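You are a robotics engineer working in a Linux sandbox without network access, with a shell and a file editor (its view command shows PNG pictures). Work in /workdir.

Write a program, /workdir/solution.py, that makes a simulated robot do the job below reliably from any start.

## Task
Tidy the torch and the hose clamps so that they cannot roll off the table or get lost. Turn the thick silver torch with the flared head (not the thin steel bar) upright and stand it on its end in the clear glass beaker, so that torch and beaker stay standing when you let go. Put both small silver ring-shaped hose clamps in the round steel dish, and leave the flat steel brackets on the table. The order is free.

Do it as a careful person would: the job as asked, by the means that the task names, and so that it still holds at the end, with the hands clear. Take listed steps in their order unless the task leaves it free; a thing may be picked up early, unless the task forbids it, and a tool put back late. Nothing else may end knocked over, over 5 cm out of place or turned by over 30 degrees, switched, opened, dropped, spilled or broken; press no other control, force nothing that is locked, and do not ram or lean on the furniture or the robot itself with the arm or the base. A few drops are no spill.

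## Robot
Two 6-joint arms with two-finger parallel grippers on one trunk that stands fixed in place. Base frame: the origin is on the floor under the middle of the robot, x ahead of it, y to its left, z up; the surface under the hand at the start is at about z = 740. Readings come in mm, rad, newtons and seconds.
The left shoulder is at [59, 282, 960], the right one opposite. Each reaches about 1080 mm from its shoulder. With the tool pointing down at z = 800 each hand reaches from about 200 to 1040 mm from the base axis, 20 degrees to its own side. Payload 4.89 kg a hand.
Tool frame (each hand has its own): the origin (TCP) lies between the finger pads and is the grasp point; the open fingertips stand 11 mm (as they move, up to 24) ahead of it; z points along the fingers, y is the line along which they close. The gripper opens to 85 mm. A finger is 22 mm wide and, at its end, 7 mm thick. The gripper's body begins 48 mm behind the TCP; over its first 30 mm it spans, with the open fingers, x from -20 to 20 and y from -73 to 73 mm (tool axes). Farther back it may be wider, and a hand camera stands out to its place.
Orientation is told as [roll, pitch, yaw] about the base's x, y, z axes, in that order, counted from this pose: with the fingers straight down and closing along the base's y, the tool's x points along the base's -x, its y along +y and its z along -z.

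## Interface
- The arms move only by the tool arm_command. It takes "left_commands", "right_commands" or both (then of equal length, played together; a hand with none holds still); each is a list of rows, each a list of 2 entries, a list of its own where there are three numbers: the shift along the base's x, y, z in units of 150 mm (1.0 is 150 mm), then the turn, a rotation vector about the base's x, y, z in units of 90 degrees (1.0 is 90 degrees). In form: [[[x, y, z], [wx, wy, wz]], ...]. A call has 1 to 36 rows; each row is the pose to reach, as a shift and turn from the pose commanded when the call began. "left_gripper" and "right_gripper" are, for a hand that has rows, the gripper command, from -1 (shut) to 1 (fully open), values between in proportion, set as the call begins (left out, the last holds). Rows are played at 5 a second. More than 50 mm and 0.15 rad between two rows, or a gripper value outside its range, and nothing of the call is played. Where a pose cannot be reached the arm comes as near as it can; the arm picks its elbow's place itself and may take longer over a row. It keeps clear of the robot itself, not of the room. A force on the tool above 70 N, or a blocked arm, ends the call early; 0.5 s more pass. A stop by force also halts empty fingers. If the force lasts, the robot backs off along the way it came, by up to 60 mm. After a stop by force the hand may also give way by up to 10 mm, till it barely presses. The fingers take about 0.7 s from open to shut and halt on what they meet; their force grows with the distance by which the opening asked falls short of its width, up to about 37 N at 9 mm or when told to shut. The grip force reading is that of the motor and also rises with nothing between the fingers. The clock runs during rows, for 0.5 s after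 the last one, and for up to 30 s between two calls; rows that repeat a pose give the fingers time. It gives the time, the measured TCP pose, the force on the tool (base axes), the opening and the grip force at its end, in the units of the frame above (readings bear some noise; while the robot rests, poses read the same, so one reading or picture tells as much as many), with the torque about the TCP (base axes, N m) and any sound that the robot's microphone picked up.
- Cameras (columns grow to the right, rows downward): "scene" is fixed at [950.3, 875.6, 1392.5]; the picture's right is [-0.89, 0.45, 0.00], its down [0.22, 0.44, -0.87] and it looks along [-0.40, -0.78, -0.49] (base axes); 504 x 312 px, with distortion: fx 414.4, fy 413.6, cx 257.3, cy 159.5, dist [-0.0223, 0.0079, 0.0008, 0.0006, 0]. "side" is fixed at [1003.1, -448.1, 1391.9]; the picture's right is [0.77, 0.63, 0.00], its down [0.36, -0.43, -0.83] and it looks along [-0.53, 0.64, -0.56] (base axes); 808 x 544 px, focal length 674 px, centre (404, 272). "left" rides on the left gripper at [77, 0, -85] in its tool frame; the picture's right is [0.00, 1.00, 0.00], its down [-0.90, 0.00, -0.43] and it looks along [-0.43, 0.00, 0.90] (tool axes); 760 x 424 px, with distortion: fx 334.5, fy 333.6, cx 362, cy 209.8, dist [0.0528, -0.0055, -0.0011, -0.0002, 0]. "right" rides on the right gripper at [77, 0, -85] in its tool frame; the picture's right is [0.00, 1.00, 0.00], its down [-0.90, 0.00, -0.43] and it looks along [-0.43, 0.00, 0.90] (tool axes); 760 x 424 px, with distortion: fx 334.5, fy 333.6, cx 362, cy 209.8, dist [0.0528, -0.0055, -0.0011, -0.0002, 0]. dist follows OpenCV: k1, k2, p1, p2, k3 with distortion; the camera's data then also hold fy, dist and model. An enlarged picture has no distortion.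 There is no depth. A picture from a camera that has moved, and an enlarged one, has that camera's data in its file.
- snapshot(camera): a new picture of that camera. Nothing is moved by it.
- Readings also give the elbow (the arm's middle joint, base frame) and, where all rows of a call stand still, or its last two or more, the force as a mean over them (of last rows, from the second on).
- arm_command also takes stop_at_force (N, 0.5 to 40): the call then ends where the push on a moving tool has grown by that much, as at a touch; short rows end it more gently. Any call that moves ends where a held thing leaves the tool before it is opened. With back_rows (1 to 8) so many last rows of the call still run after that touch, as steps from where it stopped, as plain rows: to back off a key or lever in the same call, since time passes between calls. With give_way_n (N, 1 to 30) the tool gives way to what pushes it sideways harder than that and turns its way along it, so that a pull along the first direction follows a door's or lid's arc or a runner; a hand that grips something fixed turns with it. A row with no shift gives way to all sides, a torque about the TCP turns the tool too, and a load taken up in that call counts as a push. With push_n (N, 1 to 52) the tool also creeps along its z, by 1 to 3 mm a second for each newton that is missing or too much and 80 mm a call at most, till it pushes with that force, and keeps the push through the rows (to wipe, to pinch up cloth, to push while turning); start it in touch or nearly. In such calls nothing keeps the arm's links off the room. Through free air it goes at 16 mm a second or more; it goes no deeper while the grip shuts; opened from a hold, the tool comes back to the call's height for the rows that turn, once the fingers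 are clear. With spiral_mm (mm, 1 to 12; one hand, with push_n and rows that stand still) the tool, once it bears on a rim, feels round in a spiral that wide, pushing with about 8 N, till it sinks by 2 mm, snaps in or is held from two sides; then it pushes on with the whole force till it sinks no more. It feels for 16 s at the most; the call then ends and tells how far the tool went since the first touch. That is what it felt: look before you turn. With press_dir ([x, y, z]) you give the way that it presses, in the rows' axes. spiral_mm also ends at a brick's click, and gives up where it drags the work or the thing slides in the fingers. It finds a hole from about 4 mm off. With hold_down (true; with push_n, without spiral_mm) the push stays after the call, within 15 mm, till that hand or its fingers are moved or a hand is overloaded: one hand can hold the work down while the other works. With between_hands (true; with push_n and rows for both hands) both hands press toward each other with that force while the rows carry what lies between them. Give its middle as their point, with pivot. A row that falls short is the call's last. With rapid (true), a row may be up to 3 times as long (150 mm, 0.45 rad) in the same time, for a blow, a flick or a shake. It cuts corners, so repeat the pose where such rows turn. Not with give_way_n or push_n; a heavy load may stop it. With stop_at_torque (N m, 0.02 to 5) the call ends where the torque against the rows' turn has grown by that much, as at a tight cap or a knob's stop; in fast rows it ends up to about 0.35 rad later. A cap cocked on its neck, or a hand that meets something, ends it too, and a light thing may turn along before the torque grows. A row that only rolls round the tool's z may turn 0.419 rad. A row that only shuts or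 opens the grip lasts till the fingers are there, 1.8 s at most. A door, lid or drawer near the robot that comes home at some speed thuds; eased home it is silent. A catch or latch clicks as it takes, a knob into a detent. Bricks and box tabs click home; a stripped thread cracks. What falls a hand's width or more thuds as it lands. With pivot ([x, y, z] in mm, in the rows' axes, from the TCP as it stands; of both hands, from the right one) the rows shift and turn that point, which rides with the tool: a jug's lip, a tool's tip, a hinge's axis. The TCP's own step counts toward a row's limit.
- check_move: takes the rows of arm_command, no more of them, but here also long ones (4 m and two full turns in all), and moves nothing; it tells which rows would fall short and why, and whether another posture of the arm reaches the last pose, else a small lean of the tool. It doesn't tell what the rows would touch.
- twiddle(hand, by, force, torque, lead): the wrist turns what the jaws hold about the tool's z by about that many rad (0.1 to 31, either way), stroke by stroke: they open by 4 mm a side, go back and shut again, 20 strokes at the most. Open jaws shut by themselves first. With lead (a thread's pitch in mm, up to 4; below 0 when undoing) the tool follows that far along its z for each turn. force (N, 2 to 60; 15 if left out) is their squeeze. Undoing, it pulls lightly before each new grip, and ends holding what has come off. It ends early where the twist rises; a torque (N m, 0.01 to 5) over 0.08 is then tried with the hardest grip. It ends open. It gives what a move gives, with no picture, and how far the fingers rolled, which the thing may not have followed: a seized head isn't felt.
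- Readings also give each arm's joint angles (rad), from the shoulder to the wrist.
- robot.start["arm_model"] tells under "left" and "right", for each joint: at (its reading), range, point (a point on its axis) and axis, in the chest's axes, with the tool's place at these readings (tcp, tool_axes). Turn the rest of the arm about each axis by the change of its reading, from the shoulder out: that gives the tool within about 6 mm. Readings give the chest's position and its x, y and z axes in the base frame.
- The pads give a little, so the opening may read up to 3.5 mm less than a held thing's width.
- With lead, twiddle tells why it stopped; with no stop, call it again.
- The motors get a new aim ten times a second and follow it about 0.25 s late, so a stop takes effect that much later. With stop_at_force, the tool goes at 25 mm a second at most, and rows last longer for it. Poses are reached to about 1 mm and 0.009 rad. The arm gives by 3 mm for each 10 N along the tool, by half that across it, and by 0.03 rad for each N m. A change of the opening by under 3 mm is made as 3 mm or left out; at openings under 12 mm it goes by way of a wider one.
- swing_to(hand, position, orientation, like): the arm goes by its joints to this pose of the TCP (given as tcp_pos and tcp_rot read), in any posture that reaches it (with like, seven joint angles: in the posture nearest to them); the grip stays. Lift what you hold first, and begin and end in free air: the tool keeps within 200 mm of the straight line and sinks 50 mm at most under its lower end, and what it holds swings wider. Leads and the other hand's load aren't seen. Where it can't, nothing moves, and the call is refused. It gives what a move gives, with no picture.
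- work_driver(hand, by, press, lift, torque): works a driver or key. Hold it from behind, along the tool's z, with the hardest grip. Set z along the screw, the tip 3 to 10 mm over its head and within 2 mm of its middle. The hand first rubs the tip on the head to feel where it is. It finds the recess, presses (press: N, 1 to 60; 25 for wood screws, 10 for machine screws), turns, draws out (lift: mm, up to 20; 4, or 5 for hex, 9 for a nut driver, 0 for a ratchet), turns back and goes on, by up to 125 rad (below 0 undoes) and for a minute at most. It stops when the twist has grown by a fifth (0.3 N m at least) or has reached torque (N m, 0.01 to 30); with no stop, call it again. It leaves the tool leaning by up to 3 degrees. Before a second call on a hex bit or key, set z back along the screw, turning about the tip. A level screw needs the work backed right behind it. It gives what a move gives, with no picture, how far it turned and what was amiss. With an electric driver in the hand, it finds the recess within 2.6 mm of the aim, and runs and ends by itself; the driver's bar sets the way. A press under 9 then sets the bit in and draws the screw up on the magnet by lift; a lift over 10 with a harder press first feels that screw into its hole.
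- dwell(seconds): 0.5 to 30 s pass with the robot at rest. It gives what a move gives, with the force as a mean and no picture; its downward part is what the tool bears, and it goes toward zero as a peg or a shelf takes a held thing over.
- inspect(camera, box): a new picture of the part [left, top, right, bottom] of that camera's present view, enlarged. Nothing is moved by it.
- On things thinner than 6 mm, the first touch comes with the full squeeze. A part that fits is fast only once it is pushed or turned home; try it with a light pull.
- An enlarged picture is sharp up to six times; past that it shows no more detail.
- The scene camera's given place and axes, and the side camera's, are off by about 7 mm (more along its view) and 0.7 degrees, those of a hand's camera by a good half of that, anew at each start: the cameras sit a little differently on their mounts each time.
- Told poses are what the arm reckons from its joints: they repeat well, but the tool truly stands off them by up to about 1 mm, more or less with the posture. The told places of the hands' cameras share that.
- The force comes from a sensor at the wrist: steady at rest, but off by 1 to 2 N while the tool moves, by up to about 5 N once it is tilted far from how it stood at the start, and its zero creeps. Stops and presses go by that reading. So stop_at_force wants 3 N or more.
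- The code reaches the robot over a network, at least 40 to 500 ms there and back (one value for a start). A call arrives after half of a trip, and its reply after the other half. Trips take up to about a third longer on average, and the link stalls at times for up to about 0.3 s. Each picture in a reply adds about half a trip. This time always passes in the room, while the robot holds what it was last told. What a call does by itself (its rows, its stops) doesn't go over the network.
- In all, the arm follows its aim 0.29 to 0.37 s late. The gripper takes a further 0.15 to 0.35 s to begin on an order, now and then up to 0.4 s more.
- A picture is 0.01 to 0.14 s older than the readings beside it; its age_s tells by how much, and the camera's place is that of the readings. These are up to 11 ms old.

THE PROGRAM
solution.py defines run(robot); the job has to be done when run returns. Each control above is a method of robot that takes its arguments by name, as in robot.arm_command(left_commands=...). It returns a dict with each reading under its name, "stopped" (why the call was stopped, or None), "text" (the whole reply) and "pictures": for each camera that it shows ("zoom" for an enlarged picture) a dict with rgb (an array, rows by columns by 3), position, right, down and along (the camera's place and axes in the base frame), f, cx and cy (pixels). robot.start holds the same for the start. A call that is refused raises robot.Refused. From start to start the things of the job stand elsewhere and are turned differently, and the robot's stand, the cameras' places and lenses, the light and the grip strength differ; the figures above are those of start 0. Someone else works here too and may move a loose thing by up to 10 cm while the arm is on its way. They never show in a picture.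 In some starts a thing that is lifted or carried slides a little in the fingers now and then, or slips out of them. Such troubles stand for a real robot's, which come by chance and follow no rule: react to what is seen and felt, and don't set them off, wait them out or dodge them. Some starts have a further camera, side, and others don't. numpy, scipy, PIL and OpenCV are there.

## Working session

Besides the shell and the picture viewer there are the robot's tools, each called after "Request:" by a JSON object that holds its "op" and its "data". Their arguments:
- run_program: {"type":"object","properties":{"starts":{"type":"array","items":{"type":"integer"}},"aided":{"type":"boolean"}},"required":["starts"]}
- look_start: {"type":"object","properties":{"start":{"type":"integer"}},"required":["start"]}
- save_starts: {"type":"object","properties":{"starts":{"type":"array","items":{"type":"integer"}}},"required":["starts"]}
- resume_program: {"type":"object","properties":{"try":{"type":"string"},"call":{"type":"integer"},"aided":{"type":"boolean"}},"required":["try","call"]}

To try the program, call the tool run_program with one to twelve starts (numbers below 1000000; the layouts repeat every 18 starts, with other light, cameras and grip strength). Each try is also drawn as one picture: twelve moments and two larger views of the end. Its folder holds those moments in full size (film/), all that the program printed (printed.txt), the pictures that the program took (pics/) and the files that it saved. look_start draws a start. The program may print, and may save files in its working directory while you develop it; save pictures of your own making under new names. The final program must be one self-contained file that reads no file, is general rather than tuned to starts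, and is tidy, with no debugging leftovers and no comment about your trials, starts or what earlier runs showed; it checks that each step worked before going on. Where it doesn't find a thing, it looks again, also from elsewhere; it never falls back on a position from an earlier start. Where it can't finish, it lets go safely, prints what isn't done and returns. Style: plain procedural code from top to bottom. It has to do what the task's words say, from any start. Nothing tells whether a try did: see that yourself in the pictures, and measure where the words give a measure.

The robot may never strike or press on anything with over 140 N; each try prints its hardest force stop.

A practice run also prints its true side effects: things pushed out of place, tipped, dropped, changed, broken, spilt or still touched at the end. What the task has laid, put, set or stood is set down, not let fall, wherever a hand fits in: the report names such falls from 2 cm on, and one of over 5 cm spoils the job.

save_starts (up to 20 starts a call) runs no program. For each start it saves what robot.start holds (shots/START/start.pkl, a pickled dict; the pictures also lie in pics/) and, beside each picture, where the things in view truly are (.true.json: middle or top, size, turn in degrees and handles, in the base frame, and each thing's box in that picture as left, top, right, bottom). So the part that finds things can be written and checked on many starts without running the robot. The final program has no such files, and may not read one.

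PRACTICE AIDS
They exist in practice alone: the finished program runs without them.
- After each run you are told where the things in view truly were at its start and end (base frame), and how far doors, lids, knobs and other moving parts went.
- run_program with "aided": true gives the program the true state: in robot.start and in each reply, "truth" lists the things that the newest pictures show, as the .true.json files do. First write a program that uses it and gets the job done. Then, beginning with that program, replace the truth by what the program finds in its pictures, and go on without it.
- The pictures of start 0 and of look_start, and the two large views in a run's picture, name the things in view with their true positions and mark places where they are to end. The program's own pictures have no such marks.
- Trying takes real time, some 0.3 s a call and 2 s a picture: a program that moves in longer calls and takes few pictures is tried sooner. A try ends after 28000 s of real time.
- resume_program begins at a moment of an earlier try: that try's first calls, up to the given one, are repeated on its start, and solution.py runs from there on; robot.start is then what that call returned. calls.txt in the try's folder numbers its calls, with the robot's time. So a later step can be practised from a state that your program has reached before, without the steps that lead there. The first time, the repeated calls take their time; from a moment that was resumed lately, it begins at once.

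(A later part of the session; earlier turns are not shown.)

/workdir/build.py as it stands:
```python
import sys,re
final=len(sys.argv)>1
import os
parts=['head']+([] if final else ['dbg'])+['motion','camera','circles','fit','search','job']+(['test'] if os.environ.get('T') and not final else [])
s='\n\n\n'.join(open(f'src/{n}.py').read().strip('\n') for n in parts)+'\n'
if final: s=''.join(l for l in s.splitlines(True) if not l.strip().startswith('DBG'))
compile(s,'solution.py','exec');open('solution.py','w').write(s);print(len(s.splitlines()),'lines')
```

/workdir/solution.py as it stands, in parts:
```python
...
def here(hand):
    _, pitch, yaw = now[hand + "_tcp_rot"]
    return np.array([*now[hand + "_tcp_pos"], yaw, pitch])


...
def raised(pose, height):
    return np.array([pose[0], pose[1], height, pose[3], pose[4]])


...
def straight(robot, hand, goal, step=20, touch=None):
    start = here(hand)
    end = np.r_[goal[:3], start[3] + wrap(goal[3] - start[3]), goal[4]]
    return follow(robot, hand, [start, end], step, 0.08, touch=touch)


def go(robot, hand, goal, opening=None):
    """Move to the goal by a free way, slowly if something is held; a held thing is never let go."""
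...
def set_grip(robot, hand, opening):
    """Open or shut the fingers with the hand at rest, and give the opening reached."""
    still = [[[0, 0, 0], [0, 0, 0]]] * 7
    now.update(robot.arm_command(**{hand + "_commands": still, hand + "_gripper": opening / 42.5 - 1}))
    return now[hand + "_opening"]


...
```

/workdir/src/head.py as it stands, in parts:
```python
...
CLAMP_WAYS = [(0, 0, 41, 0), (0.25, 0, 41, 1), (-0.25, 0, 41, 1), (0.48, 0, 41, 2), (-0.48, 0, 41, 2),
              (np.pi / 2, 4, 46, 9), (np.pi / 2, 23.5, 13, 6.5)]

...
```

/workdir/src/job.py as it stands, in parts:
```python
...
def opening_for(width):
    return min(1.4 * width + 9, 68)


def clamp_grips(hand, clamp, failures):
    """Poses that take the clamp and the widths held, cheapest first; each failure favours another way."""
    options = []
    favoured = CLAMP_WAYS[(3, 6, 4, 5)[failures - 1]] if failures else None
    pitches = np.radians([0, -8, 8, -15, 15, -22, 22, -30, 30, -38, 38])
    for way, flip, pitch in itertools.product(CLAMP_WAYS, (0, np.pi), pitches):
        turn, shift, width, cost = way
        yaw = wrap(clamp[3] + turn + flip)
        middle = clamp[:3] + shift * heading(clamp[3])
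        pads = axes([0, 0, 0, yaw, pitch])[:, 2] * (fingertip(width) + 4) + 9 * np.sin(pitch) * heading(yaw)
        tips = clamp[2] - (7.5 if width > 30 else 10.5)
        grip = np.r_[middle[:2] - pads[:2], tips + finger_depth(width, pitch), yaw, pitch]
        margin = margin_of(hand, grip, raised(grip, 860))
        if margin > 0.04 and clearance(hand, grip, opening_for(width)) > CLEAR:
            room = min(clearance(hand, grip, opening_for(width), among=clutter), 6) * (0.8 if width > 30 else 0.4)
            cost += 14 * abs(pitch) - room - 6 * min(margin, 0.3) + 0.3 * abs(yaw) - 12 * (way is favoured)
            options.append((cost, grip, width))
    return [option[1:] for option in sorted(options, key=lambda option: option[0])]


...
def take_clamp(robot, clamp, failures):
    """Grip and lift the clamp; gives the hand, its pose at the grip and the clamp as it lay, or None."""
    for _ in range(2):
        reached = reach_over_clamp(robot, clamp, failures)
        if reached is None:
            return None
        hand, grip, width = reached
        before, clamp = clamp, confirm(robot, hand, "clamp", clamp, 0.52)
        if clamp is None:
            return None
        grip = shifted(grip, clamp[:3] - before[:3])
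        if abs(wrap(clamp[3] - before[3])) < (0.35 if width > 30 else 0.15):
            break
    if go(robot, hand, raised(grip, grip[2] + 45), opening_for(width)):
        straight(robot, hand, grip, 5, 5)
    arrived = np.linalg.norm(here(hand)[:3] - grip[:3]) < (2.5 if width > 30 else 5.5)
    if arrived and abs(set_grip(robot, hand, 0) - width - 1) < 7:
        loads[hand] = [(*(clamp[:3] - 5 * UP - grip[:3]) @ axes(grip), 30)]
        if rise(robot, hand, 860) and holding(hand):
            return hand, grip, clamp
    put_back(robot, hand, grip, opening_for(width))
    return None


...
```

```bash
cd /workdir && cat ed.py && python - <<'E'
import re
p='src/job.py';s=open(p).read()
old='''    if go(robot, hand, raised(grip, grip[2] + 45), opening_for(width)):
        straight(robot, hand, grip, 5, 5)
    arrived = np.linalg.norm(here(hand)[:3] - grip[:3]) < (2.5 if width > 30 else 5.5)
    if arrived and abs(set_grip(robot, hand, 0) - width - 1) < 7:
'''
new='''    arrived = go(robot, hand, raised(grip, grip[2] + 45), opening_for(width)) and straight(robot, hand, grip, 5, 5)
    can_pinch = width < 30 and here(hand)[2] < grip[2] + 5.5
    if (arrived or can_pinch) and abs(set_grip(robot, hand, 0) - width - 1) < 7:
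'''
assert old in s; s=s.replace(old,new)
assert '12 * (way is favoured)' in s; s=s.replace('12 * (way is favoured)','16 * (way is favoured)')
open(p,'w').write(s)
p='src/head.py';s=open(p).read()
assert '(np.pi / 2, 23.5, 13, 6.5)' in s; s=s.replace('(np.pi / 2, 23.5, 13, 6.5)','(np.pi / 2, 23.5, 13, 10)')
open(p,'w').write(s)
E
python build.py; grep -c "_drops" solution.py
```

```text
def sub(name,*pairs):
    p=f'/workdir/src/{name}.py';s=open(p).read()
    for a,b in zip(pairs[::2],pairs[1::2]):
        assert s.count(a)==1,(name,s.count(a),a)
        s=s.replace(a,b)
    open(p,'w').write(s)
def between(name,a,b,new):
    p=f'/workdir/src/{name}.py';s=open(p).read()
    i=s.index(a);j=s.index(b,i) if b else len(s)
    open(p,'w').write(s[:i]+new+s[j:])
1313 lines
0
```

Request:
{"op": "run_program", "data": {"starts": [300000,301801,303602,305403,307204,309005,310806,312607,314408], "aided": false}}

```text
start 300000: the program ran to its end; ended at 235 s after 123 calls; force stops 0; side effects: none; picture: runs/017_start300000/film.png
truly, at the start (base frame, mm): torch middle [648.0, -240.0, 762.0], turned -156.0 degrees; measuring beaker middle [614.0, -485.0, 787.0], turned 40.0 degrees; hose clamp middle [919.0, 204.0, 750.0], turned -90.0 degrees; parts dish middle [518.0, 90.0, 761.0], turned -52.0 degrees; hose clamp middle [949.0, 139.0, 750.0], turned -90.0 degrees; plus key middle [766.0, 196.0, 785.0], slid to -0.0 (shut 0.0, open 2.0); power key middle [753.0, 194.0, 771.0], slid to -0.0 (shut 0.0, open 2.0); minus key middle [740.0, 192.0, 757.0], slid to -0.0 (shut 0.0, open 2.0); handlebar display middle [783.0, 169.0, 767.0], turned -90.0 degrees; extension bar middle [550.0, -79.0, 749.0], turned 0.0 degrees; display lead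 middle [773.0, 289.0, 752.0]; cut-off brake middle [818.0, -458.0, 756.0], turned -90.0 degrees; zip slider middle [808.0, 63.0, 765.0], slid to 0.0 (shut 0.0, open 197.0)
truly, at the end (base frame, mm): torch middle [615.0, -487.0, 826.0], turned 99.0 degrees; measuring beaker middle [614.0, -485.0, 787.0], turned 40.0 degrees; hose clamp middle [526.0, 114.0, 760.0], turned -96.0 degrees; parts dish middle [518.0, 90.0, 761.0], turned -52.0 degrees; hose clamp middle [495.0, 61.0, 760.0], turned -37.0 degrees
truly, parts that move: plus key slides from 0 (shut) to 2 (open) mm: -0 at the start, -0 to -0 on the way, -0 at the end; power key slides from 0 (shut) to 2 (open) mm: -0 at the start, -0 to -0 on the way, -0 at the end; minus key slides from 0 (shut) to 2 (open) mm: -0 at the start, -0 to -0 on the way, -0 at the end; zip slider slides from 0 (shut) to 197 (open) mm: 0 at the start, 0 to 0 on the way, 0 at the end; throttle grip turns from 0 (shut) to 65 (open) degrees: -0 at the start, -0 to -0 on the way, -0 at the end; left clamp band turns from 0 (shut) to 15 (open) degrees: -0 at the start, -0 to -0 on the way, 0 at the end; left clamp screw turns from 0 (shut) to 360 (open) degrees: 0 at the start, 0 to 0.4 on the way, 0.4 at the end; cut-off lever turns from 0 (shut) to 26 (open) degrees: -0 at the start, -0 to -0 on the way, -0 at the end
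Done: both hose clamps lie in the dish and the torch stands in the beaker.

start 301801: the program ran to its end; ended at 231 s after 127 calls; force stops 0; side effects: none; picture: runs/017_start301801/film.png
truly, at the start (base frame, mm): torch middle [623.0, -160.0, 762.0], turned 114.0 degrees; measuring beaker middle [449.0, -227.0, 787.0], turned -145.0 degrees; hose clamp middle [869.0, 304.0, 750.0], turned -90.0 degrees; parts dish middle [499.0, 412.0, 761.0], turned 13.0 degrees; hose clamp middle [899.0, 239.0, 750.0], turned -90.0 degrees; plus key middle [716.0, 296.0, 785.0], slid to -0.0 (shut 0.0, open 2.0); power key middle [703.0, 294.0, 771.0], slid to -0.0 (shut 0.0, open 2.0); minus key middle [690.0, 292.0, 757.0], slid to -0.0 (shut 0.0, open 2.0); handlebar display middle [733.0, 269.0, 767.0], turned -90.0 degrees; extension bar middle [440.0, 140.0, 749.0], turned 0.0 degrees; display lead middle [723.0, 389.0, 752.0]
truly, at the end (base frame, mm): torch middle [448.0, -227.0, 826.0], turned -82.0 degrees; measuring beaker middle [449.0, -227.0, 787.0], turned -145.0 degrees; hose clamp middle [483.0, 383.0, 760.0], turned -99.0 degrees; parts dish middle [499.0, 412.0, 761.0], turned 13.0 degrees; hose clamp middle [505.0, 436.0, 760.0], turned -90.0 degrees; right clamp screw middle [498.0, 417.0, 760.0], turned to 0.3 degrees (shut 0.0, open 360.0); right clamp band middle [525.0, 439.0, 760.0], turned to 0.0 degrees (shut 0.0, open 15.0); left clamp band middle [503.0, 383.0, 760.0], turned to 0.0 degrees (shut 0.0, open 15.0); left clamp screw middle [474.0, 366.0, 760.0], turned to 0.3 degrees (shut 0.0, open 360.0)
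truly, parts that move: plus key slides from 0 (shut) to 2 (open) mm: -0 at the start, -0 to -0 on the way, -0 at the end; power key slides from 0 (shut) to 2 (open) mm: -0 at the start, -0 to -0 on the way, -0 at the end; minus key slides from 0 (shut) to 2 (open) mm: -0 at the start, -0 to -0 on the way, -0 at the end; zip slider slides from 0 (shut) to 197 (open) mm: 0 at the start, 0 to 0 on the way, 0 at the end; throttle grip turns from 0 (shut) to 65 (open) degrees: -0 at the start, -0 to -0 on the way, -0 at the end; left clamp screw turns from 0 (shut) to 360 (open) degrees: 0 at the start, 0 to 0.3 on the way, 0.3 at the end; case lid turns from 0 (shut) to 170 (open) degrees: -0 at the start, -0 to -0 on the way, -0 at the end; left clamp band turns from 0 (shut) to 15 (open) degrees: -0 at the start, -0 to -0 on the way, 0 at the end
Done: both hose clamps lie in the dish and the torch stands in the beaker.

start 303602: the program ran to its end; ended at 278 s after 146 calls; force stops 0; side effects: none; picture: runs/017_start303602/film.png
truly, at the start (base frame, mm): torch middle [414.0, -16.0, 762.0], turned -38.0 degrees; measuring beaker middle [552.0, -348.0, 787.0], turned -8.0 degrees; hose clamp middle [819.0, 254.0, 750.0], turned -90.0 degrees; parts dish middle [511.0, 409.0, 761.0], turned -98.0 degrees; hose clamp middle [849.0, 189.0, 750.0], turned -90.0 degrees; plus key middle [666.0, 246.0, 785.0], slid to -0.0 (shut 0.0, open 2.0); display lead middle [673.0, 339.0, 752.0]; throttle grip middle [755.0, 331.0, 760.0], turned to -0.0 degrees (shut 0.0, open 65.0); power key middle [653.0, 244.0, 771.0], slid to -0.0 (shut 0.0, open 2.0); twist throttle middle [830.0, 335.0, 761.0], turned -78.0 degrees; minus key middle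 [640.0, 242.0, 757.0], slid to -0.0 (shut 0.0, open 2.0); handlebar display middle [683.0, 219.0, 767.0], turned -90.0 degrees; torque arm middle [828.0, 265.0, 742.0], turned -90.0 degrees; left clamp screw middle [813.0, 235.0, 750.0], turned to 0.0 degrees (shut 0.0, open 360.0); left clamp band middle [839.0, 257.0, 750.0], turned to -0.0 degrees (shut 0.0, open 15.0); throttle lead middle [814.0, 552.0, 744.0]
truly, at the end (base frame, mm): torch middle [556.0, -347.0, 826.0], turned 153.0 degrees; measuring beaker middle [552.0, -348.0, 787.0], turned -8.0 degrees; hose clamp middle [490.0, 386.0, 760.0], turned -114.0 degrees; parts dish middle [511.0, 409.0, 761.0], turned -98.0 degrees; hose clamp middle [517.0, 432.0, 760.0], turned -93.0 degrees; right clamp screw middle [510.0, 414.0, 760.0], turned to 0.3 degrees (shut 0.0, open 360.0); left clamp screw middle [476.0, 372.0, 760.0], turned to 0.3 degrees (shut 0.0, open 360.0); right clamp band middle [538.0, 434.0, 760.0], turned to 0.0 degrees (shut 0.0, open 15.0); left clamp band middle [509.0, 380.0, 760.0], turned to 0.0 degrees (shut 0.0, open 15.0); display lead middle [673.0, 339.0, 752.0]; plus key middle [666.0, 246.0, 785.0], slid to -0.0 (shut 0.0, open 2.0); power key middle [653.0, 244.0, 771.0], slid to -0.0 (shut 0.0, open 2.0)
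truly, parts that move: plus key slides from 0 (shut) to 2 (open) mm: -0 at the start, -0 to -0 on the way, -0 at the end; throttle grip turns from 0 (shut) to 65 (open) degrees: -0 at the start, -0 to -0 on the way, -0 at the end; power key slides from 0 (shut) to 2 (open) mm: -0 at the start, -0 to -0 on the way, -0 at the end; minus key slides from 0 (shut) to 2 (open) mm: -0 at the start, -0 to -0 on the way, -0 at the end; left clamp screw turns from 0 (shut) to 360 (open) degrees: 0 at the start, 0 to 0.3 on the way, 0.3 at the end; left clamp band turns from 0 (shut) to 15 (open) degrees: -0 at the start, -0 to -0 on the way, 0 at the end; zip slider slides from 0 (shut) to 197 (open) mm: 0 at the start, 0 to 0 on the way, 0 at the end; right clamp screw turns from 0 (shut) to 360 (open) degrees: -0 at the start, -0 to 0.3 on the way, 0.3 at the end
The right hand lost its load, 112 mm above the table.
Done: both hose clamps lie in the dish and the torch stands in the beaker.

start 305403: the program ran to its end; ended at 228 s after 124 calls; force stops 0; side effects: none; picture: runs/017_start305403/film.png
truly, at the start (base frame, mm): torch middle [484.0, -193.0, 762.0], turned -75.0 degrees; measuring beaker middle [410.0, -368.0, 787.0], turned -16.0 degrees; hose clamp middle [819.0, 254.0, 750.0], turned -90.0 degrees; parts dish middle [395.0, 137.0, 761.0], turned 133.0 degrees; hose clamp middle [849.0, 189.0, 750.0], turned -90.0 degrees; plus key middle [666.0, 246.0, 785.0], slid to -0.0 (shut 0.0, open 2.0); extension bar middle [450.0, -9.0, 749.0], turned 0.0 degrees; power key middle [653.0, 244.0, 771.0], slid to -0.0 (shut 0.0, open 2.0); handlebar display middle [683.0, 219.0, 767.0], turned -90.0 degrees; minus key middle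 [640.0, 242.0, 757.0], slid to -0.0 (shut 0.0, open 2.0); zip slider middle [708.0, 113.0, 765.0], slid to 0.0 (shut 0.0, open 197.0)
truly, at the end (base frame, mm): torch middle [411.0, -369.0, 826.0], turned 99.0 degrees; measuring beaker middle [410.0, -368.0, 787.0], turned -16.0 degrees; hose clamp middle [381.0, 111.0, 760.0], turned -102.0 degrees; parts dish middle [395.0, 137.0, 761.0], turned 133.0 degrees; hose clamp middle [394.0, 161.0, 760.0], turned -90.0 degrees; display lead middle [673.0, 339.0, 752.0]; plus key middle [666.0, 246.0, 785.0], slid to -0.0 (shut 0.0, open 2.0)
truly, parts that move: plus key slides from 0 (shut) to 2 (open) mm: -0 at the start, -0 to -0 on the way, -0 at the end; power key slides from 0 (shut) to 2 (open) mm: -0 at the start, -0 to -0 on the way, -0 at the end; minus key slides from 0 (shut) to 2 (open) mm: -0 at the start, -0 to -0 on the way, -0 at the end; zip slider slides from 0 (shut) to 197 (open) mm: 0 at the start, 0 to 0 on the way, 0 at the end; throttle grip turns from 0 (shut) to 65 (open) degrees: -0 at the start, -0 to -0 on the way, -0 at the end; left clamp screw turns from 0 (shut) to 360 (open) degrees: 0 at the start, 0 to 0.3 on the way, 0.3 at the end; left clamp band turns from 0 (shut) to 15 (open) degrees: -0 at the start, -0 to -0 on the way, 0 at the end; right clamp screw turns from 0 (shut) to 360 (open) degrees: -0 at the start, -0 to 0.3 on the way, 0.3 at the end
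Done: both hose clamps lie in the dish and the torch stands in the beaker.

start 307204: the program ran to its end; ended at 240 s after 126 calls; force stops 0; side effects: none; picture: runs/017_start307204/film.png
truly, at the start (base frame, mm): torch middle [411.0, 62.0, 762.0], turned 104.0 degrees; measuring beaker middle [470.0, -231.0, 787.0], turned 117.0 degrees; hose clamp middle [819.0, 254.0, 750.0], turned -90.0 degrees; parts dish middle [365.0, 427.0, 761.0], turned 11.0 degrees; hose clamp middle [849.0, 189.0, 750.0], turned -90.0 degrees; display lead middle [673.0, 339.0, 752.0]; plus key middle [666.0, 246.0, 785.0], slid to -0.0 (shut 0.0, open 2.0); power key middle [653.0, 244.0, 771.0], slid to -0.0 (shut 0.0, open 2.0); minus key middle [640.0, 243.0, 757.0], slid to -0.0 (shut 0.0, open 2.0); throttle grip middle [754.0, 331.0, 760.0], turned to -0.0 degrees (shut 0.0, open 65.0); handlebar display middle [683.0, 219.0, 767.0], turned -90.0 degrees; zip slider middle [708.0, 113.0, 765.0], slid to 0.0 (shut 0.0, open 197.0); twist throttle middle [830.0, 335.0, 761.0], turned -78.0 degrees; extension bar middle [450.0, 201.0, 749.0], turned 0.0 degrees; case lid middle [818.0, 38.0, 780.0], turned to -0.0 degrees (shut 0.0, open 170.0); throttle lead middle [814.0, 553.0, 744.0]
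truly, at the end (base frame, mm): torch middle [468.0, -229.0, 826.0], turned -81.0 degrees; measuring beaker middle [470.0, -231.0, 787.0], turned 117.0 degrees; hose clamp middle [358.0, 396.0, 760.0], turned -85.0 degrees; parts dish middle [365.0, 427.0, 761.0], turned 11.0 degrees; hose clamp middle [366.0, 452.0, 760.0], turned -91.0 degrees; right clamp band middle [386.0, 455.0, 760.0], turned to 0.0 degrees (shut 0.0, open 15.0); left clamp band middle [378.0, 401.0, 760.0], turned to 0.0 degrees (shut 0.0, open 15.0); left clamp screw middle [353.0, 377.0, 760.0], turned to 0.3 degrees (shut 0.0, open 360.0); extension bar middle [450.0, 201.0, 749.0], turned 0.0 degrees; display lead middle [673.0, 339.0, 752.0]; plus key middle [666.0, 246.0, 785.0], slid to -0.0 (shut 0.0, open 2.0); power key middle [653.0, 244.0, 771.0], slid to -0.0 (shut 0.0, open 2.0)
truly, parts that move: plus key slides from 0 (shut) to 2 (open) mm: -0 at the start, -0 to -0 on the way, -0 at the end; power key slides from 0 (shut) to 2 (open) mm: -0 at the start, -0 to -0 on the way, -0 at the end; minus key slides from 0 (shut) to 2 (open) mm: -0 at the start, -0 to -0 on the way, -0 at the end; throttle grip turns from 0 (shut) to 65 (open) degrees: -0 at the start, -0 to -0 on the way, -0 at the end; zip slider slides from 0 (shut) to 197 (open) mm: 0 at the start, 0 to 0 on the way, 0 at the end; case lid turns from 0 (shut) to 170 (open) degrees: -0 at the start, -0 to -0 on the way, -0 at the end; left clamp screw turns from 0 (shut) to 360 (open) degrees: 0 at the start, 0 to 0.3 on the way, 0.3 at the end; left clamp band turns from 0 (shut) to 15 (open) degrees: -0 at the start, -0 to -0 on the way, 0 at the end
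Done: both hose clamps lie in the dish and the torch stands in the beaker.

start 309005: the program ran to its end; ended at 232 s after 125 calls; force stops 0; side effects: none; picture: runs/017_start309005/film.png
truly, at the start (base frame, mm): torch middle [461.0, -105.0, 762.0], turned 80.0 degrees; measuring beaker middle [625.0, -276.0, 787.0], turned -132.0 degrees; hose clamp middle [869.0, 254.0, 750.0], turned -90.0 degrees; parts dish middle [422.0, 395.0, 761.0], turned 162.0 degrees; hose clamp middle [899.0, 189.0, 750.0], turned -90.0 degrees; plus key middle [716.0, 246.0, 785.0], slid to -0.0 (shut 0.0, open 2.0); extension bar middle [500.0, 60.0, 749.0], turned 0.0 degrees; power key middle [703.0, 244.0, 771.0], slid to -0.0 (shut 0.0, open 2.0); minus key middle [690.0, 242.0, 757.0], slid to -0.0 (shut 0.0, open 2.0); display lead middle [723.0, 339.0, 752.0]; handlebar display middle [733.0, 219.0, 767.0], turned -90.0 degrees; throttle grip middle [805.0, 331.0, 760.0], turned to -0.0 degrees (shut 0.0, open 65.0); zip slider middle [758.0, 113.0, 765.0], slid to 0.0 (shut 0.0, open 197.0)
truly, at the end (base frame, mm): torch middle [624.0, -277.0, 826.0], turned -96.0 degrees; measuring beaker middle [625.0, -276.0, 787.0], turned -132.0 degrees; hose clamp middle [408.0, 368.0, 760.0], turned -100.0 degrees; parts dish middle [422.0, 395.0, 761.0], turned 162.0 degrees; hose clamp middle [429.0, 420.0, 760.0], turned -95.0 degrees; right clamp band middle [449.0, 421.0, 760.0], turned to 0.0 degrees (shut 0.0, open 15.0); right clamp screw middle [421.0, 402.0, 760.0], turned to 0.3 degrees (shut 0.0, open 360.0); left clamp band middle [428.0, 368.0, 760.0], turned to 0.0 degrees (shut 0.0, open 15.0); left clamp screw middle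 [398.0, 351.0, 760.0], turned to 0.3 degrees (shut 0.0, open 360.0)
truly, parts that move: plus key slides from 0 (shut) to 2 (open) mm: -0 at the start, -0 to -0 on the way, -0 at the end; power key slides from 0 (shut) to 2 (open) mm: -0 at the start, -0 to -0 on the way, -0 at the end; minus key slides from 0 (shut) to 2 (open) mm: -0 at the start, -0 to -0 on the way, -0 at the end; throttle grip turns from 0 (shut) to 65 (open) degrees: -0 at the start, -0 to -0 on the way, -0 at the end; zip slider slides from 0 (shut) to 197 (open) mm: 0 at the start, 0 to 0 on the way, 0 at the end; left clamp screw turns from 0 (shut) to 360 (open) degrees: 0 at the start, 0 to 0.3 on the way, 0.3 at the end; left clamp band turns from 0 (shut) to 15 (open) degrees: -0 at the start, -0 to -0 on the way, 0 at the end; right clamp screw turns from 0 (shut) to 360 (open) degrees: -0 at the start, -0 to 0.3 on the way, 0.3 at the end
Done: both hose clamps lie in the dish and the torch stands in the beaker.

start 310806: the program ran to its end; ended at 879 s after 802 calls; force stops 0; side effects: hose clamp was dropped, not set down; hose clamp was let fall 11 cm into its place; picture: runs/017_start310806/film.png
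truly, at the start (base frame, mm): torch middle [410.0, 0.0, 762.0], turned -133.0 degrees; measuring beaker middle [591.0, 59.0, 787.0], turned -114.0 degrees; hose clamp middle [869.0, 204.0, 750.0], turned -90.0 degrees; parts dish middle [520.0, 365.0, 761.0], turned 143.0 degrees; hose clamp middle [899.0, 139.0, 750.0], turned -90.0 degrees; plus key middle [716.0, 196.0, 785.0], slid to -0.0 (shut 0.0, open 2.0); display lead middle [723.0, 289.0, 752.0]; power key middle [703.0, 194.0, 771.0], slid to -0.0 (shut 0.0, open 2.0); minus key middle [690.0, 193.0, 757.0], slid to -0.0 (shut 0.0, open 2.0); handlebar display middle [733.0, 169.0, 767.0], turned -90.0 degrees; throttle grip middle [804.0, 281.0, 760.0], turned to -0.0 degrees (shut 0.0, open 65.0); extension bar middle [500.0, 162.0, 749.0], turned 0.0 degrees
truly, at the end (base frame, mm): torch middle [590.0, 58.0, 826.0], turned 5.0 degrees; measuring beaker middle [591.0, 59.0, 787.0], turned -114.0 degrees; hose clamp middle [520.0, 340.0, 760.0], turned -95.0 degrees; parts dish middle [520.0, 365.0, 761.0], turned 143.0 degrees; hose clamp middle [790.0, 239.0, 753.0], turned -81.0 degrees; left clamp screw middle [512.0, 322.0, 760.0], turned to 0.3 degrees (shut 0.0, open 360.0); left clamp band middle [540.0, 341.0, 760.0], turned to 0.0 degrees (shut 0.0, open 15.0)
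truly, parts that move: plus key slides from 0 (shut) to 2 (open) mm: -0 at the start, -0 to -0 on the way, -0 at the end; power key slides from 0 (shut) to 2 (open) mm: -0 at the start, -0 to -0 on the way, -0 at the end; minus key slides from 0 (shut) to 2 (open) mm: -0 at the start, -0 to -0 on the way, -0 at the end; throttle grip turns from 0 (shut) to 65 (open) degrees: -0 at the start, -0 to -0 on the way, -0 at the end; zip slider slides from 0 (shut) to 197 (open) mm: 0 at the start, 0 to 0 on the way, 0 at the end; left clamp screw turns from 0 (shut) to 360 (open) degrees: 0 at the start, 0 to 0.3 on the way, 0.3 at the end; left clamp band turns from 0 (shut) to 15 (open) degrees: -0 at the start, -0 to -0 on the way, 0 at the end; cut-off lever turns from 0 (shut) to 26 (open) degrees: -0 at the start, -0 to -0 on the way, -0 at the end
The left hand lost its load, 139 mm above the table.
The left hand lost its load, 78 mm above the table.
Not done: only 1 of the 2 hose clamps could be seen in the dish.

start 312607: the program ran to its end; ended at 231 s after 123 calls; force stops 0; side effects: none; picture: runs/017_start312607/film.png
truly, at the start (base frame, mm): torch middle [603.0, -420.0, 762.0], turned -103.0 degrees; measuring beaker middle [522.0, -611.0, 787.0], turned 43.0 degrees; hose clamp middle [869.0, 204.0, 750.0], turned -90.0 degrees; parts dish middle [480.0, 222.0, 761.0], turned 20.0 degrees; hose clamp middle [899.0, 139.0, 750.0], turned -90.0 degrees; extension bar middle [500.0, -130.0, 749.0], turned 0.0 degrees; plus key middle [716.0, 196.0, 785.0], slid to -0.0 (shut 0.0, open 2.0); power key middle [703.0, 194.0, 771.0], slid to -0.0 (shut 0.0, open 2.0); minus key middle [690.0, 193.0, 757.0], slid to -0.0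 (shut 0.0, open 2.0); handlebar display middle [733.0, 169.0, 767.0], turned -90.0 degrees; zip slider middle [758.0, 63.0, 765.0], slid to 0.0 (shut 0.0, open 197.0); cut-off brake middle [768.0, -458.0, 756.0], turned -90.0 degrees
truly, at the end (base frame, mm): torch middle [523.0, -610.0, 826.0], turned 76.0 degrees; measuring beaker middle [522.0, -611.0, 787.0], turned 43.0 degrees; hose clamp middle [459.0, 199.0, 760.0], turned -115.0 degrees; parts dish middle [480.0, 222.0, 761.0], turned 20.0 degrees; hose clamp middle [486.0, 244.0, 760.0], turned -91.0 degrees; right clamp band middle [506.0, 247.0, 760.0], turned to 0.0 degrees (shut 0.0, open 15.0); left clamp band middle [478.0, 194.0, 760.0], turned to 0.0 degrees (shut 0.0, open 15.0); left clamp screw middle [445.0, 185.0, 760.0], turned to 0.3 degrees (shut 0.0, open 360.0)
truly, parts that move: plus key slides from 0 (shut) to 2 (open) mm: -0 at the start, -0 to -0 on the way, -0 at the end; power key slides from 0 (shut) to 2 (open) mm: -0 at the start, -0 to -0 on the way, -0 at the end; minus key slides from 0 (shut) to 2 (open) mm: -0 at the start, -0 to -0 on the way, -0 at the end; zip slider slides from 0 (shut) to 197 (open) mm: 0 at the start, 0 to 0 on the way, 0 at the end; throttle grip turns from 0 (shut) to 65 (open) degrees: -0 at the start, -0 to -0 on the way, -0 at the end; left clamp screw turns from 0 (shut) to 360 (open) degrees: 0 at the start, 0 to 0.3 on the way, 0.3 at the end; left clamp band turns from 0 (shut) to 15 (open) degrees: -0 at the start, -0 to -0 on the way, 0 at the end; cut-off lever turns from 0 (shut) to 26 (open) degrees: -0 at the start, -0 to -0 on the way, -0 at the end
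Done: both hose clamps lie in the dish and the torch stands in the beaker.

start 314408: the program ran to its end; ended at 307 s after 152 calls; force stops 0; side effects: none; picture: runs/017_start314408/film.png
truly, at the start (base frame, mm): torch middle [494.0, -77.0, 762.0], turned 37.0 degrees; measuring beaker middle [408.0, -215.0, 787.0], turned -54.0 degrees; hose clamp middle [869.0, 254.0, 750.0], turned -90.0 degrees; parts dish middle [508.0, 373.0, 761.0], turned 157.0 degrees; hose clamp middle [899.0, 189.0, 750.0], turned -90.0 degrees; plus key middle [716.0, 246.0, 785.0], slid to -0.0 (shut 0.0, open 2.0); display lead middle [723.0, 339.0, 752.0]; power key middle [703.0, 244.0, 771.0], slid to -0.0 (shut 0.0, open 2.0); throttle grip middle [804.0, 331.0, 760.0], turned to -0.0 degrees (shut 0.0, open 65.0); minus key middle [690.0, 243.0, 757.0], slid to -0.0 (shut 0.0, open 2.0); handlebar display middle [733.0, 219.0, 767.0], turned -90.0 degrees; twist throttle middle [880.0, 335.0, 761.0], turned -78.0 degrees; torque arm middle [878.0, 265.0, 742.0], turned -90.0 degrees; left clamp screw middle [863.0, 236.0, 750.0], turned to 0.0 degrees (shut 0.0, open 360.0); throttle lead middle [864.0, 553.0, 744.0]; left clamp band middle [889.0, 257.0, 750.0], turned to -0.0 degrees (shut 0.0, open 15.0)
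truly, at the end (base frame, mm): torch middle [409.0, -218.0, 826.0], turned 130.0 degrees; measuring beaker middle [408.0, -215.0, 787.0], turned -54.0 degrees; hose clamp middle [493.0, 345.0, 760.0], turned -96.0 degrees; parts dish middle [508.0, 373.0, 761.0], turned 157.0 degrees; hose clamp middle [514.0, 398.0, 760.0], turned -92.0 degrees; right clamp screw middle [507.0, 379.0, 760.0], turned to 0.3 degrees (shut 0.0, open 360.0); right clamp band middle [535.0, 400.0, 760.0], turned to 0.0 degrees (shut 0.0, open 15.0); left clamp band middle [514.0, 346.0, 760.0], turned to 0.0 degrees (shut 0.0, open 15.0); left clamp screw middle [485.0, 327.0, 760.0], turned to 0.3 degrees (shut 0.0, open 360.0)
truly, parts that move: plus key slides from 0 (shut) to 2 (open) mm: -0 at the start, -0 to -0 on the way, -0 at the end; power key slides from 0 (shut) to 2 (open) mm: -0 at the start, -0 to -0 on the way, -0 at the end; throttle grip turns from 0 (shut) to 65 (open) degrees: -0 at the start, -0 to -0 on the way, -0 at the end; minus key slides from 0 (shut) to 2 (open) mm: -0 at the start, -0 to -0 on the way, -0 at the end; left clamp screw turns from 0 (shut) to 360 (open) degrees: 0 at the start, 0 to 0.3 on the way, 0.3 at the end; left clamp band turns from 0 (shut) to 15 (open) degrees: -0 at the start, -0 to -0 on the way, 0 at the end; zip slider slides from 0 (shut) to 197 (open) mm: 0 at the start, 0 to 0 on the way, 0 at the end; right clamp screw turns from 0 (shut) to 360 (open) degrees: -0 at the start, -0 to 0.3 on the way, 0.3 at the end
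Done: both hose clamps lie in the dish and the torch stands in the beaker.
```

```bash
cd /workdir && python ev.py '017_*' | cut -c1-330; grep -n -v -E " check " runs/017_start310806/dbg.txt | sed -n 45,135p | cut -c1-230
```

```text
017_start300000 234.5 END 2 True grips 2 1 glances 11 | 
     hold -48/12/128:0.4 -48/12/127:0.44 -48/12/127:0.44 stands ['0.53'] touch [0, 1, 0]
017_start301801 230.7 END 2 True grips 3 1 glances 11 | 
     hold -49/11/126:0.5 -49/11/125:0.47 -49/11/125:0.5 stands ['0.57'] touch [0, -1, 1]
017_start303602 277.9 END 2 True grips 2 2 glances 13 | SLIP@195.3 [381.5, 8.8, 851.9]
     hold -48/12/127:0.39 -46/12/126:0.44 -46/11/127:0.45 stands ['0.49'] touch [0, 0, 1]
017_start305403 228.4 END 2 True grips 2 1 glances 11 | 
     hold -49/12/126:0.43 -49/14/127:0.49 -49/14/126:0.47 stands ['0.51'] touch [1, 3, 1]
017_start307204 240.2 END 2 True grips 2 1 glances 11 | 
     hold -48/12/126:0.42 -49/14/126:0.45 -50/14/126:0.44 stands ['0.55'] touch [0, 0, 1]
017_start309005 231.7 END 2 True grips 2 1 glances 11 | 
     hold -49/11/126:0.47 -48/12/126:0.48 -49/13/126:0.49 stands ['0.59'] touch [0, 0, 1]
017_start310806 879.5 END 1 True grips 9 1 glances 116 | SLIP@90.5 [740.0, 255.2, 879.1] SLIP@119.6 [877.2, 209.6, 817.8] STOP@618.8 z797.9
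     hold -49/12/126:0.46 -49/12/126:0.48 -49/12/126:0.49 stands ['0.51'] touch [-1, 3]
017_start312607 231.1 END 2 True grips 2 1 glances 11 | 
     hold -46/8/126:0.38 -46/10/127:0.48 -46/10/128:0.49 stands ['0.53'] touch [1, 0, 1]
017_start314408 306.9 END 2 True grips 2 1 glances 13 | shift@182.5 STOP@220.8 z766.5
     hold -48/10/124:0.47 -49/11/125:0.46 -49/11/124:0.47 stands ['0.53'] touch [0, 0, 1]
45:48.0 hints clamp [[878.8, 212.53, 754.0, 0.0], [906.76, 143.06, 754.0, 0.0], [762.7, 274.61, 754.0, 0.0], [778.45, 153.32, 754.0, 0.0], [944.56, 398.56, 754.0, 0.0]] [1.25, 1.25, 1.25, 1.25, 1.25, 1.25, 1.25, 0.6200000047683716
46:48.0 hints dish [[519.6, 373.32, 782.0, 0.0], [802.95, 243.5, 782.0, 0.0], [869.45, 177.94, 782.0, 0.0], [822.0, -382.86, 782.0, 0.0]] [0.8100000023841858, 0.8100000023841858, 0.8100000023841858, 0.8100000023841858, 0.019999999
47:48.0 hints beaker [[592.19, 57.82, 835.0, 0.0], [788.28, -353.38, 835.0, 0.0], [736.4, -336.28, 835.0, 0.0], [732.8, -427.13, 835.0, 0.0], [852.74, -483.6, 835.0, 0.0]] [0.9800000190734863, 0.9800000190734863, 0.980000019073486
48:48.0 hints torch [[412.98, 8.0, 760.0, 0.79], [496.0, 160.36, 760.0, 0.0], [450.0, 45.6, 760.0, 0.92], [866.51, 194.84, 760.0, 1.96]] [1.04, 1.04, 0.39, 0.35, 0.26, 0.21, 0.2, 0.11]
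49:48.0 go right [430.0, -470.0, 1090.0, 0.0, 0.0] 2
50:58.2   mv right [430.0, -470.0, 1090.0, -0.0, 0.0] [429.9, -470.4, 1089.9] F [0.1, 0.2, 0.1] o 85.1  
51:58.2 go left [559.54, 56.62, 1055.48, 0.0, 0.15] 2
52:61.6   mv left [559.54, 56.62, 1055.48, -0.0, 0.15] [559.6, 57.2, 1054.9] F [-0.5, 0.6, -0.2] o 85.1  
53:61.6   pic 13 left [592.0, 58.0, 835.0] 
54:61.6 glance beaker [[0.8399999737739563, [590.67, 60.16, 835.0, 0.0]], [0.44999998807907104, [674.67, 129.76, 835.0, 0.0]], [0.3499999940395355, [708.27, 130.96, 835.0, 0.0]]]
55:61.6   pic 14 left [591.0, 60.0, 835.0, 0.0] 
56:61.6 beaker [590.72, 58.57] 0.87
57:61.6 go left [486.95, 372.13, 1002.48, 0.0, 0.15] 2
58:65.2   mv left [486.95, 372.13, 1002.48, 0.0, 0.15] [486.6, 371.9, 1003.4] F [-0.5, 0.6, 0.1] o 85.1  
59:65.2   pic 15 left [520.0, 373.0, 782.0] 
60:65.2 glance dish [[0.7099999785423279, [521.43, 365.49, 782.0, 0.0]]]
61:65.2   pic 16 left [521.0, 365.0, 782.0, 0.0] 
62:65.2 dish [519.69, 365.67] 0.76
63:65.2 go left [510.26, 364.57, 925.92, 0.0, 0.15] 3
64:67.5   mv left [510.26, 364.57, 925.92, 0.0, 0.15] [510.7, 365.1, 925.3] F [-0.5, 0.9, 0.4] o 85.1  
65:67.5   pic 17 left [520.0, 366.0, 782.0, 0.0] 
66:67.5 glance clamp in dish []
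67:67.5 IN DISH []
68:67.5 go left [846.15, 211.34, 974.48, 0.0, 0.15] 3
69:71.7   mv left [846.15, 211.34, 974.48, 0.0, 0.15] [845.7, 210.8, 975.1] F [-0.4, 0.9, -0.3] o 85.1  
70:71.7   pic 18 left [879.0, 213.0, 754.0] 
71:71.7 glance clamp [[0.7699999809265137, [906.83, 142.94, 754.0, 0.0]], [0.6000000238418579, [877.43, 208.74, 754.0, 0.0]], [0.49000000953674316, [894.19, 148.99, 788.0, 0.0]], [0.4699999988079071, [872.49, 291.09, 788.0, 0.0]],
72:71.7   pic 19 left [907.0, 143.0, 754.0, 0.0] 
73:71.7 lifted [0.37, 0.5, -0.19, 0.02, -0.03] 0.92 0.91
74:71.7 clamp [907.25, 143.43, 754.0] 4.54 rim 0.91 housing 0.6299999952316284 light 0.88 102.2699966430664
75:71.7 clamp grip left [907.25, 143.43, 768.91, 1.15, 0.0] 41 True 6.78
77:77.6   mv left [907.25, 143.43, 828.91, 1.15, 0.0] [907.5, 143.6, 828.4] F [0.0, 0.6, 0.3] o 66.6  
78:77.6   pic 20 left [907.0, 143.0, 754.0, 5.0] 
79:77.6 lifted [-0.53, 0.43, -0.56, 0.02, -0.02] 0.92 0.92
80:77.6 clamp [906.79, 143.91, 754.0] 4.68 rim 0.92 housing 0.7099999785423279 light 0.94 92.29000091552734
81:77.6 go left [906.79, 143.91, 813.91, 1.15, 0.0] 3
82:79.2   mv left [906.79, 143.91, 813.91, 1.15, 0.0] [906.8, 144.0, 814.0] F [-0.4, 0.2, 0.0] o 66.6  
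83:82.5   mv left [906.79, 143.91, 768.91, 1.15, 0.0] [906.5, 143.9, 768.9] F [0.1, 0.4, 0.4] o 66.6  
84:85.2   mv left [906.5, 143.8, 769.1, 1.14, -0.01] [906.5, 143.8, 769.1] F [-0.3, 0.5, 0.3] o 41.3  
85:87.8   mv left [906.5, 143.8, 860.0, 1.14, -0.01] [906.8, 143.8, 860.2] F [-0.1, -0.3, -0.3] o 41.3  
86:87.8 spot [534.22, 393.88, 778.91, 1.05, 0.0]
87:87.8 go left [534.22, 393.88, 880.0, 1.05, 0.0] 3
88:90.5   mv left [534.22, 393.88, 880.0, 1.05, 0.0] [740.0, 255.2, 879.1] F [0.2, 0.5, -1.1] o 22.1 stopped in row 11 (left hand): the held thing left the tool; the commanded pose is now the 
89:93.5   mv left [739.8, 255.3, 878.9, 1.1, -0.01] [739.8, 255.3, 878.9] F [0.3, 0.5, -0.2] o 67.5  
90:95.2   mv left [739.8, 255.3, 900.0, 1.1, -0.01] [739.9, 255.2, 900.5] F [0.1, 0.5, -0.4] o 67.5  
91:95.2 go left [487.03, 364.47, 1002.48, 0.0, 0.15] 3
92:99.3   mv left [487.03, 364.47, 1002.48, 0.0, 0.15] [486.9, 364.3, 1002.3] F [-0.1, 0.3, -0.3] o 85.1  
93:99.3   pic 21 left [520.0, 366.0, 782.0] 
94:99.3 glance dish [[0.699999988079071, [521.61, 365.82, 782.0, 0.0]]]
95:99.3   pic 22 left [522.0, 366.0, 782.0, 0.0] 
96:99.3 dish [519.72, 365.8] 0.76
97:99.3 go left [510.29, 364.7, 925.92, 0.0, 0.15] 3
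98:101.6   mv left [510.29, 364.7, 925.92, 0.0, 0.15] [510.6, 365.1, 925.8] F [-0.5, 0.6, -0.3] o 85.1  
99:101.6   pic 23 left [520.0, 366.0, 782.0, 0.0] 
100:101.6 glance clamp in dish []
101:101.6 IN DISH []
102:101.6 go left [740.06, 222.53, 974.48, 1.54, 0.15] 3
103:106.4   mv left [740.06, 222.53, 974.48, 1.54, 0.15] [740.0, 222.6, 974.6] F [-0.5, 0.5, -0.2] o 85.1  
104:106.4   pic 24 left [740.0, 255.0, 754.0] 
105:106.4 glance clamp [[0.5299999713897705, [877.0, 209.16, 754.0, 0.0]], [0.5199999809265137, [751.7, 194.46, 754.0, 0.0]], [0.49000000953674316, [747.44, 191.22, 788.0, 0.0]], [0.46000000834465027, [764.3, 160.16, 754.0, 0.0]],
106:106.4   pic 25 left [877.0, 209.0, 754.0, 0.0] 
107:106.4 lifted [-0.31, -0.13, 1.22, 0.01, 0.01] 0.88 0.87
108:106.4 clamp [876.67, 209.05, 754.0] 4.54 rim 0.87 housing 0.6000000238418579 light 0.85 106.69000244140625
109:106.4 clamp grip left [876.67, 209.05, 768.91, 1.4, 0.0] 41 True 9.97
111:110.5   mv left [876.67, 209.05, 828.91, 1.4, 0.0] [876.5, 208.8, 828.7] F [-0.4, -0.1, 0.5] o 66.6  
112:110.5   pic 26 left [877.0, 209.0, 754.0, 5.0] 
113:110.5 lifted [0.32, 0.3, -1.28, 0.07, -0.0] 0.82 0.8
114:110.5 clamp [876.92, 209.38, 754.0] 4.68 rim 0.8 housing 0.6499999761581421 light 0.9 118.55000305175781
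115:110.5 go left [876.92, 209.38, 813.91, 1.4, 0.0] 3
116:112.2   mv left [876.92, 209.38, 813.91, 1.4, 0.0] [876.6, 209.6, 814.7] F [-0.1, 0.6, -0.2] o 66.6  
117:115.5   mv left [876.92, 209.38, 768.91, 1.4, 0.0] [877.3, 209.6, 768.6] F [-0.4, -0.3, 0.2] o 66.6  
118:118.1   mv left [877.3, 209.6, 768.7, 1.39, -0.0] [877.3, 209.6, 768.7] F [-0.1, 0.0, 0.5] o 41.3  
119:119.6   mv left [877.3, 209.6, 860.0, 1.39, -0.0] [877.2, 209.6, 817.8] F [-0.4, 0.2, -0.2] o 7.0 stopped in row 5 (left hand): the held thing left the tool; the commanded pose is now the  
120:122.5   mv left [877.1, 209.6, 817.8, 1.39, -0.01] [877.1, 209.6, 817.8] F [0.4, 0.6, -0.2] o 66.6  
121:125.1   mv left [877.1, 209.6, 900.0, 1.39, -0.01] [877.2, 209.6, 899.8] F [0.2, 0.2, -0.5] o 66.6  
122:125.1 IN DISH []
123:125.1 go left [876.97, 176.71, 974.48, 1.54, 0.15] 3
124:127.6   mv left [876.97, 176.71, 974.48, 1.54, 0.15] [877.2, 176.7, 974.2] F [-0.1, 0.4, -0.4] o 85.1  
125:127.6   pic 27 left [877.0, 209.0, 754.0] 
126:127.6 glance clamp [[0.5199999809265137, [877.09, 210.44, 754.0, 0.0]], [0.44999998807907104, [759.51, 151.81, 788.0, 0.0]], [0.44999998807907104, [755.99, 166.34, 754.0, 0.0]], [0.4399999976158142, [756.01, 127.31, 788.0, 0.0
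127:127.6   pic 28 left [877.0, 210.0, 754.0, 0.0] 
128:127.6 lifted [0.03, 0.59, -0.55, 0.02, -0.02] 0.77 0.77
129:127.6 clamp [877.19, 211.04, 754.0] 4.54 rim 0.77 housing 0.6399999856948853 light 0.8 112.77999877929688
130:127.6 clamp grip left [877.19, 211.04, 768.91, -1.27, 0.0] 41 True 5.98
132:132.4   mv left [877.19, 199.1, 974.2, -0.29, 0.05] [876.9, 199.2, 974.3] F [0.0, 0.0, -0.6] o 66.6  
133:136.3   mv left [877.19, 211.04, 828.91, -1.27, 0.0] [877.1, 210.7, 829.0] F [0.0, 0.2, 0.0] o 66.6  
134:136.3   pic 29 left [877.0, 211.0, 754.0, 5.0] 
135:136.3 lifted [0.42, -1.45, 0.21, -0.02, 0.0] 0.78 0.78
136:136.3 clamp [877.61, 209.51, 754.0] 4.47 rim 0.78 housing 0.41999998688697815 light 0.78 114.05999755859375
137:136.3 go left [877.61, 209.51, 813.91, -1.27, 0.0] 3
138:137.9   mv left [877.61, 209.51, 813.91, -1.27, 0.0] [877.7, 210.0, 814.3] F [0.1, 0.1, 0.1] o 66.6  
```

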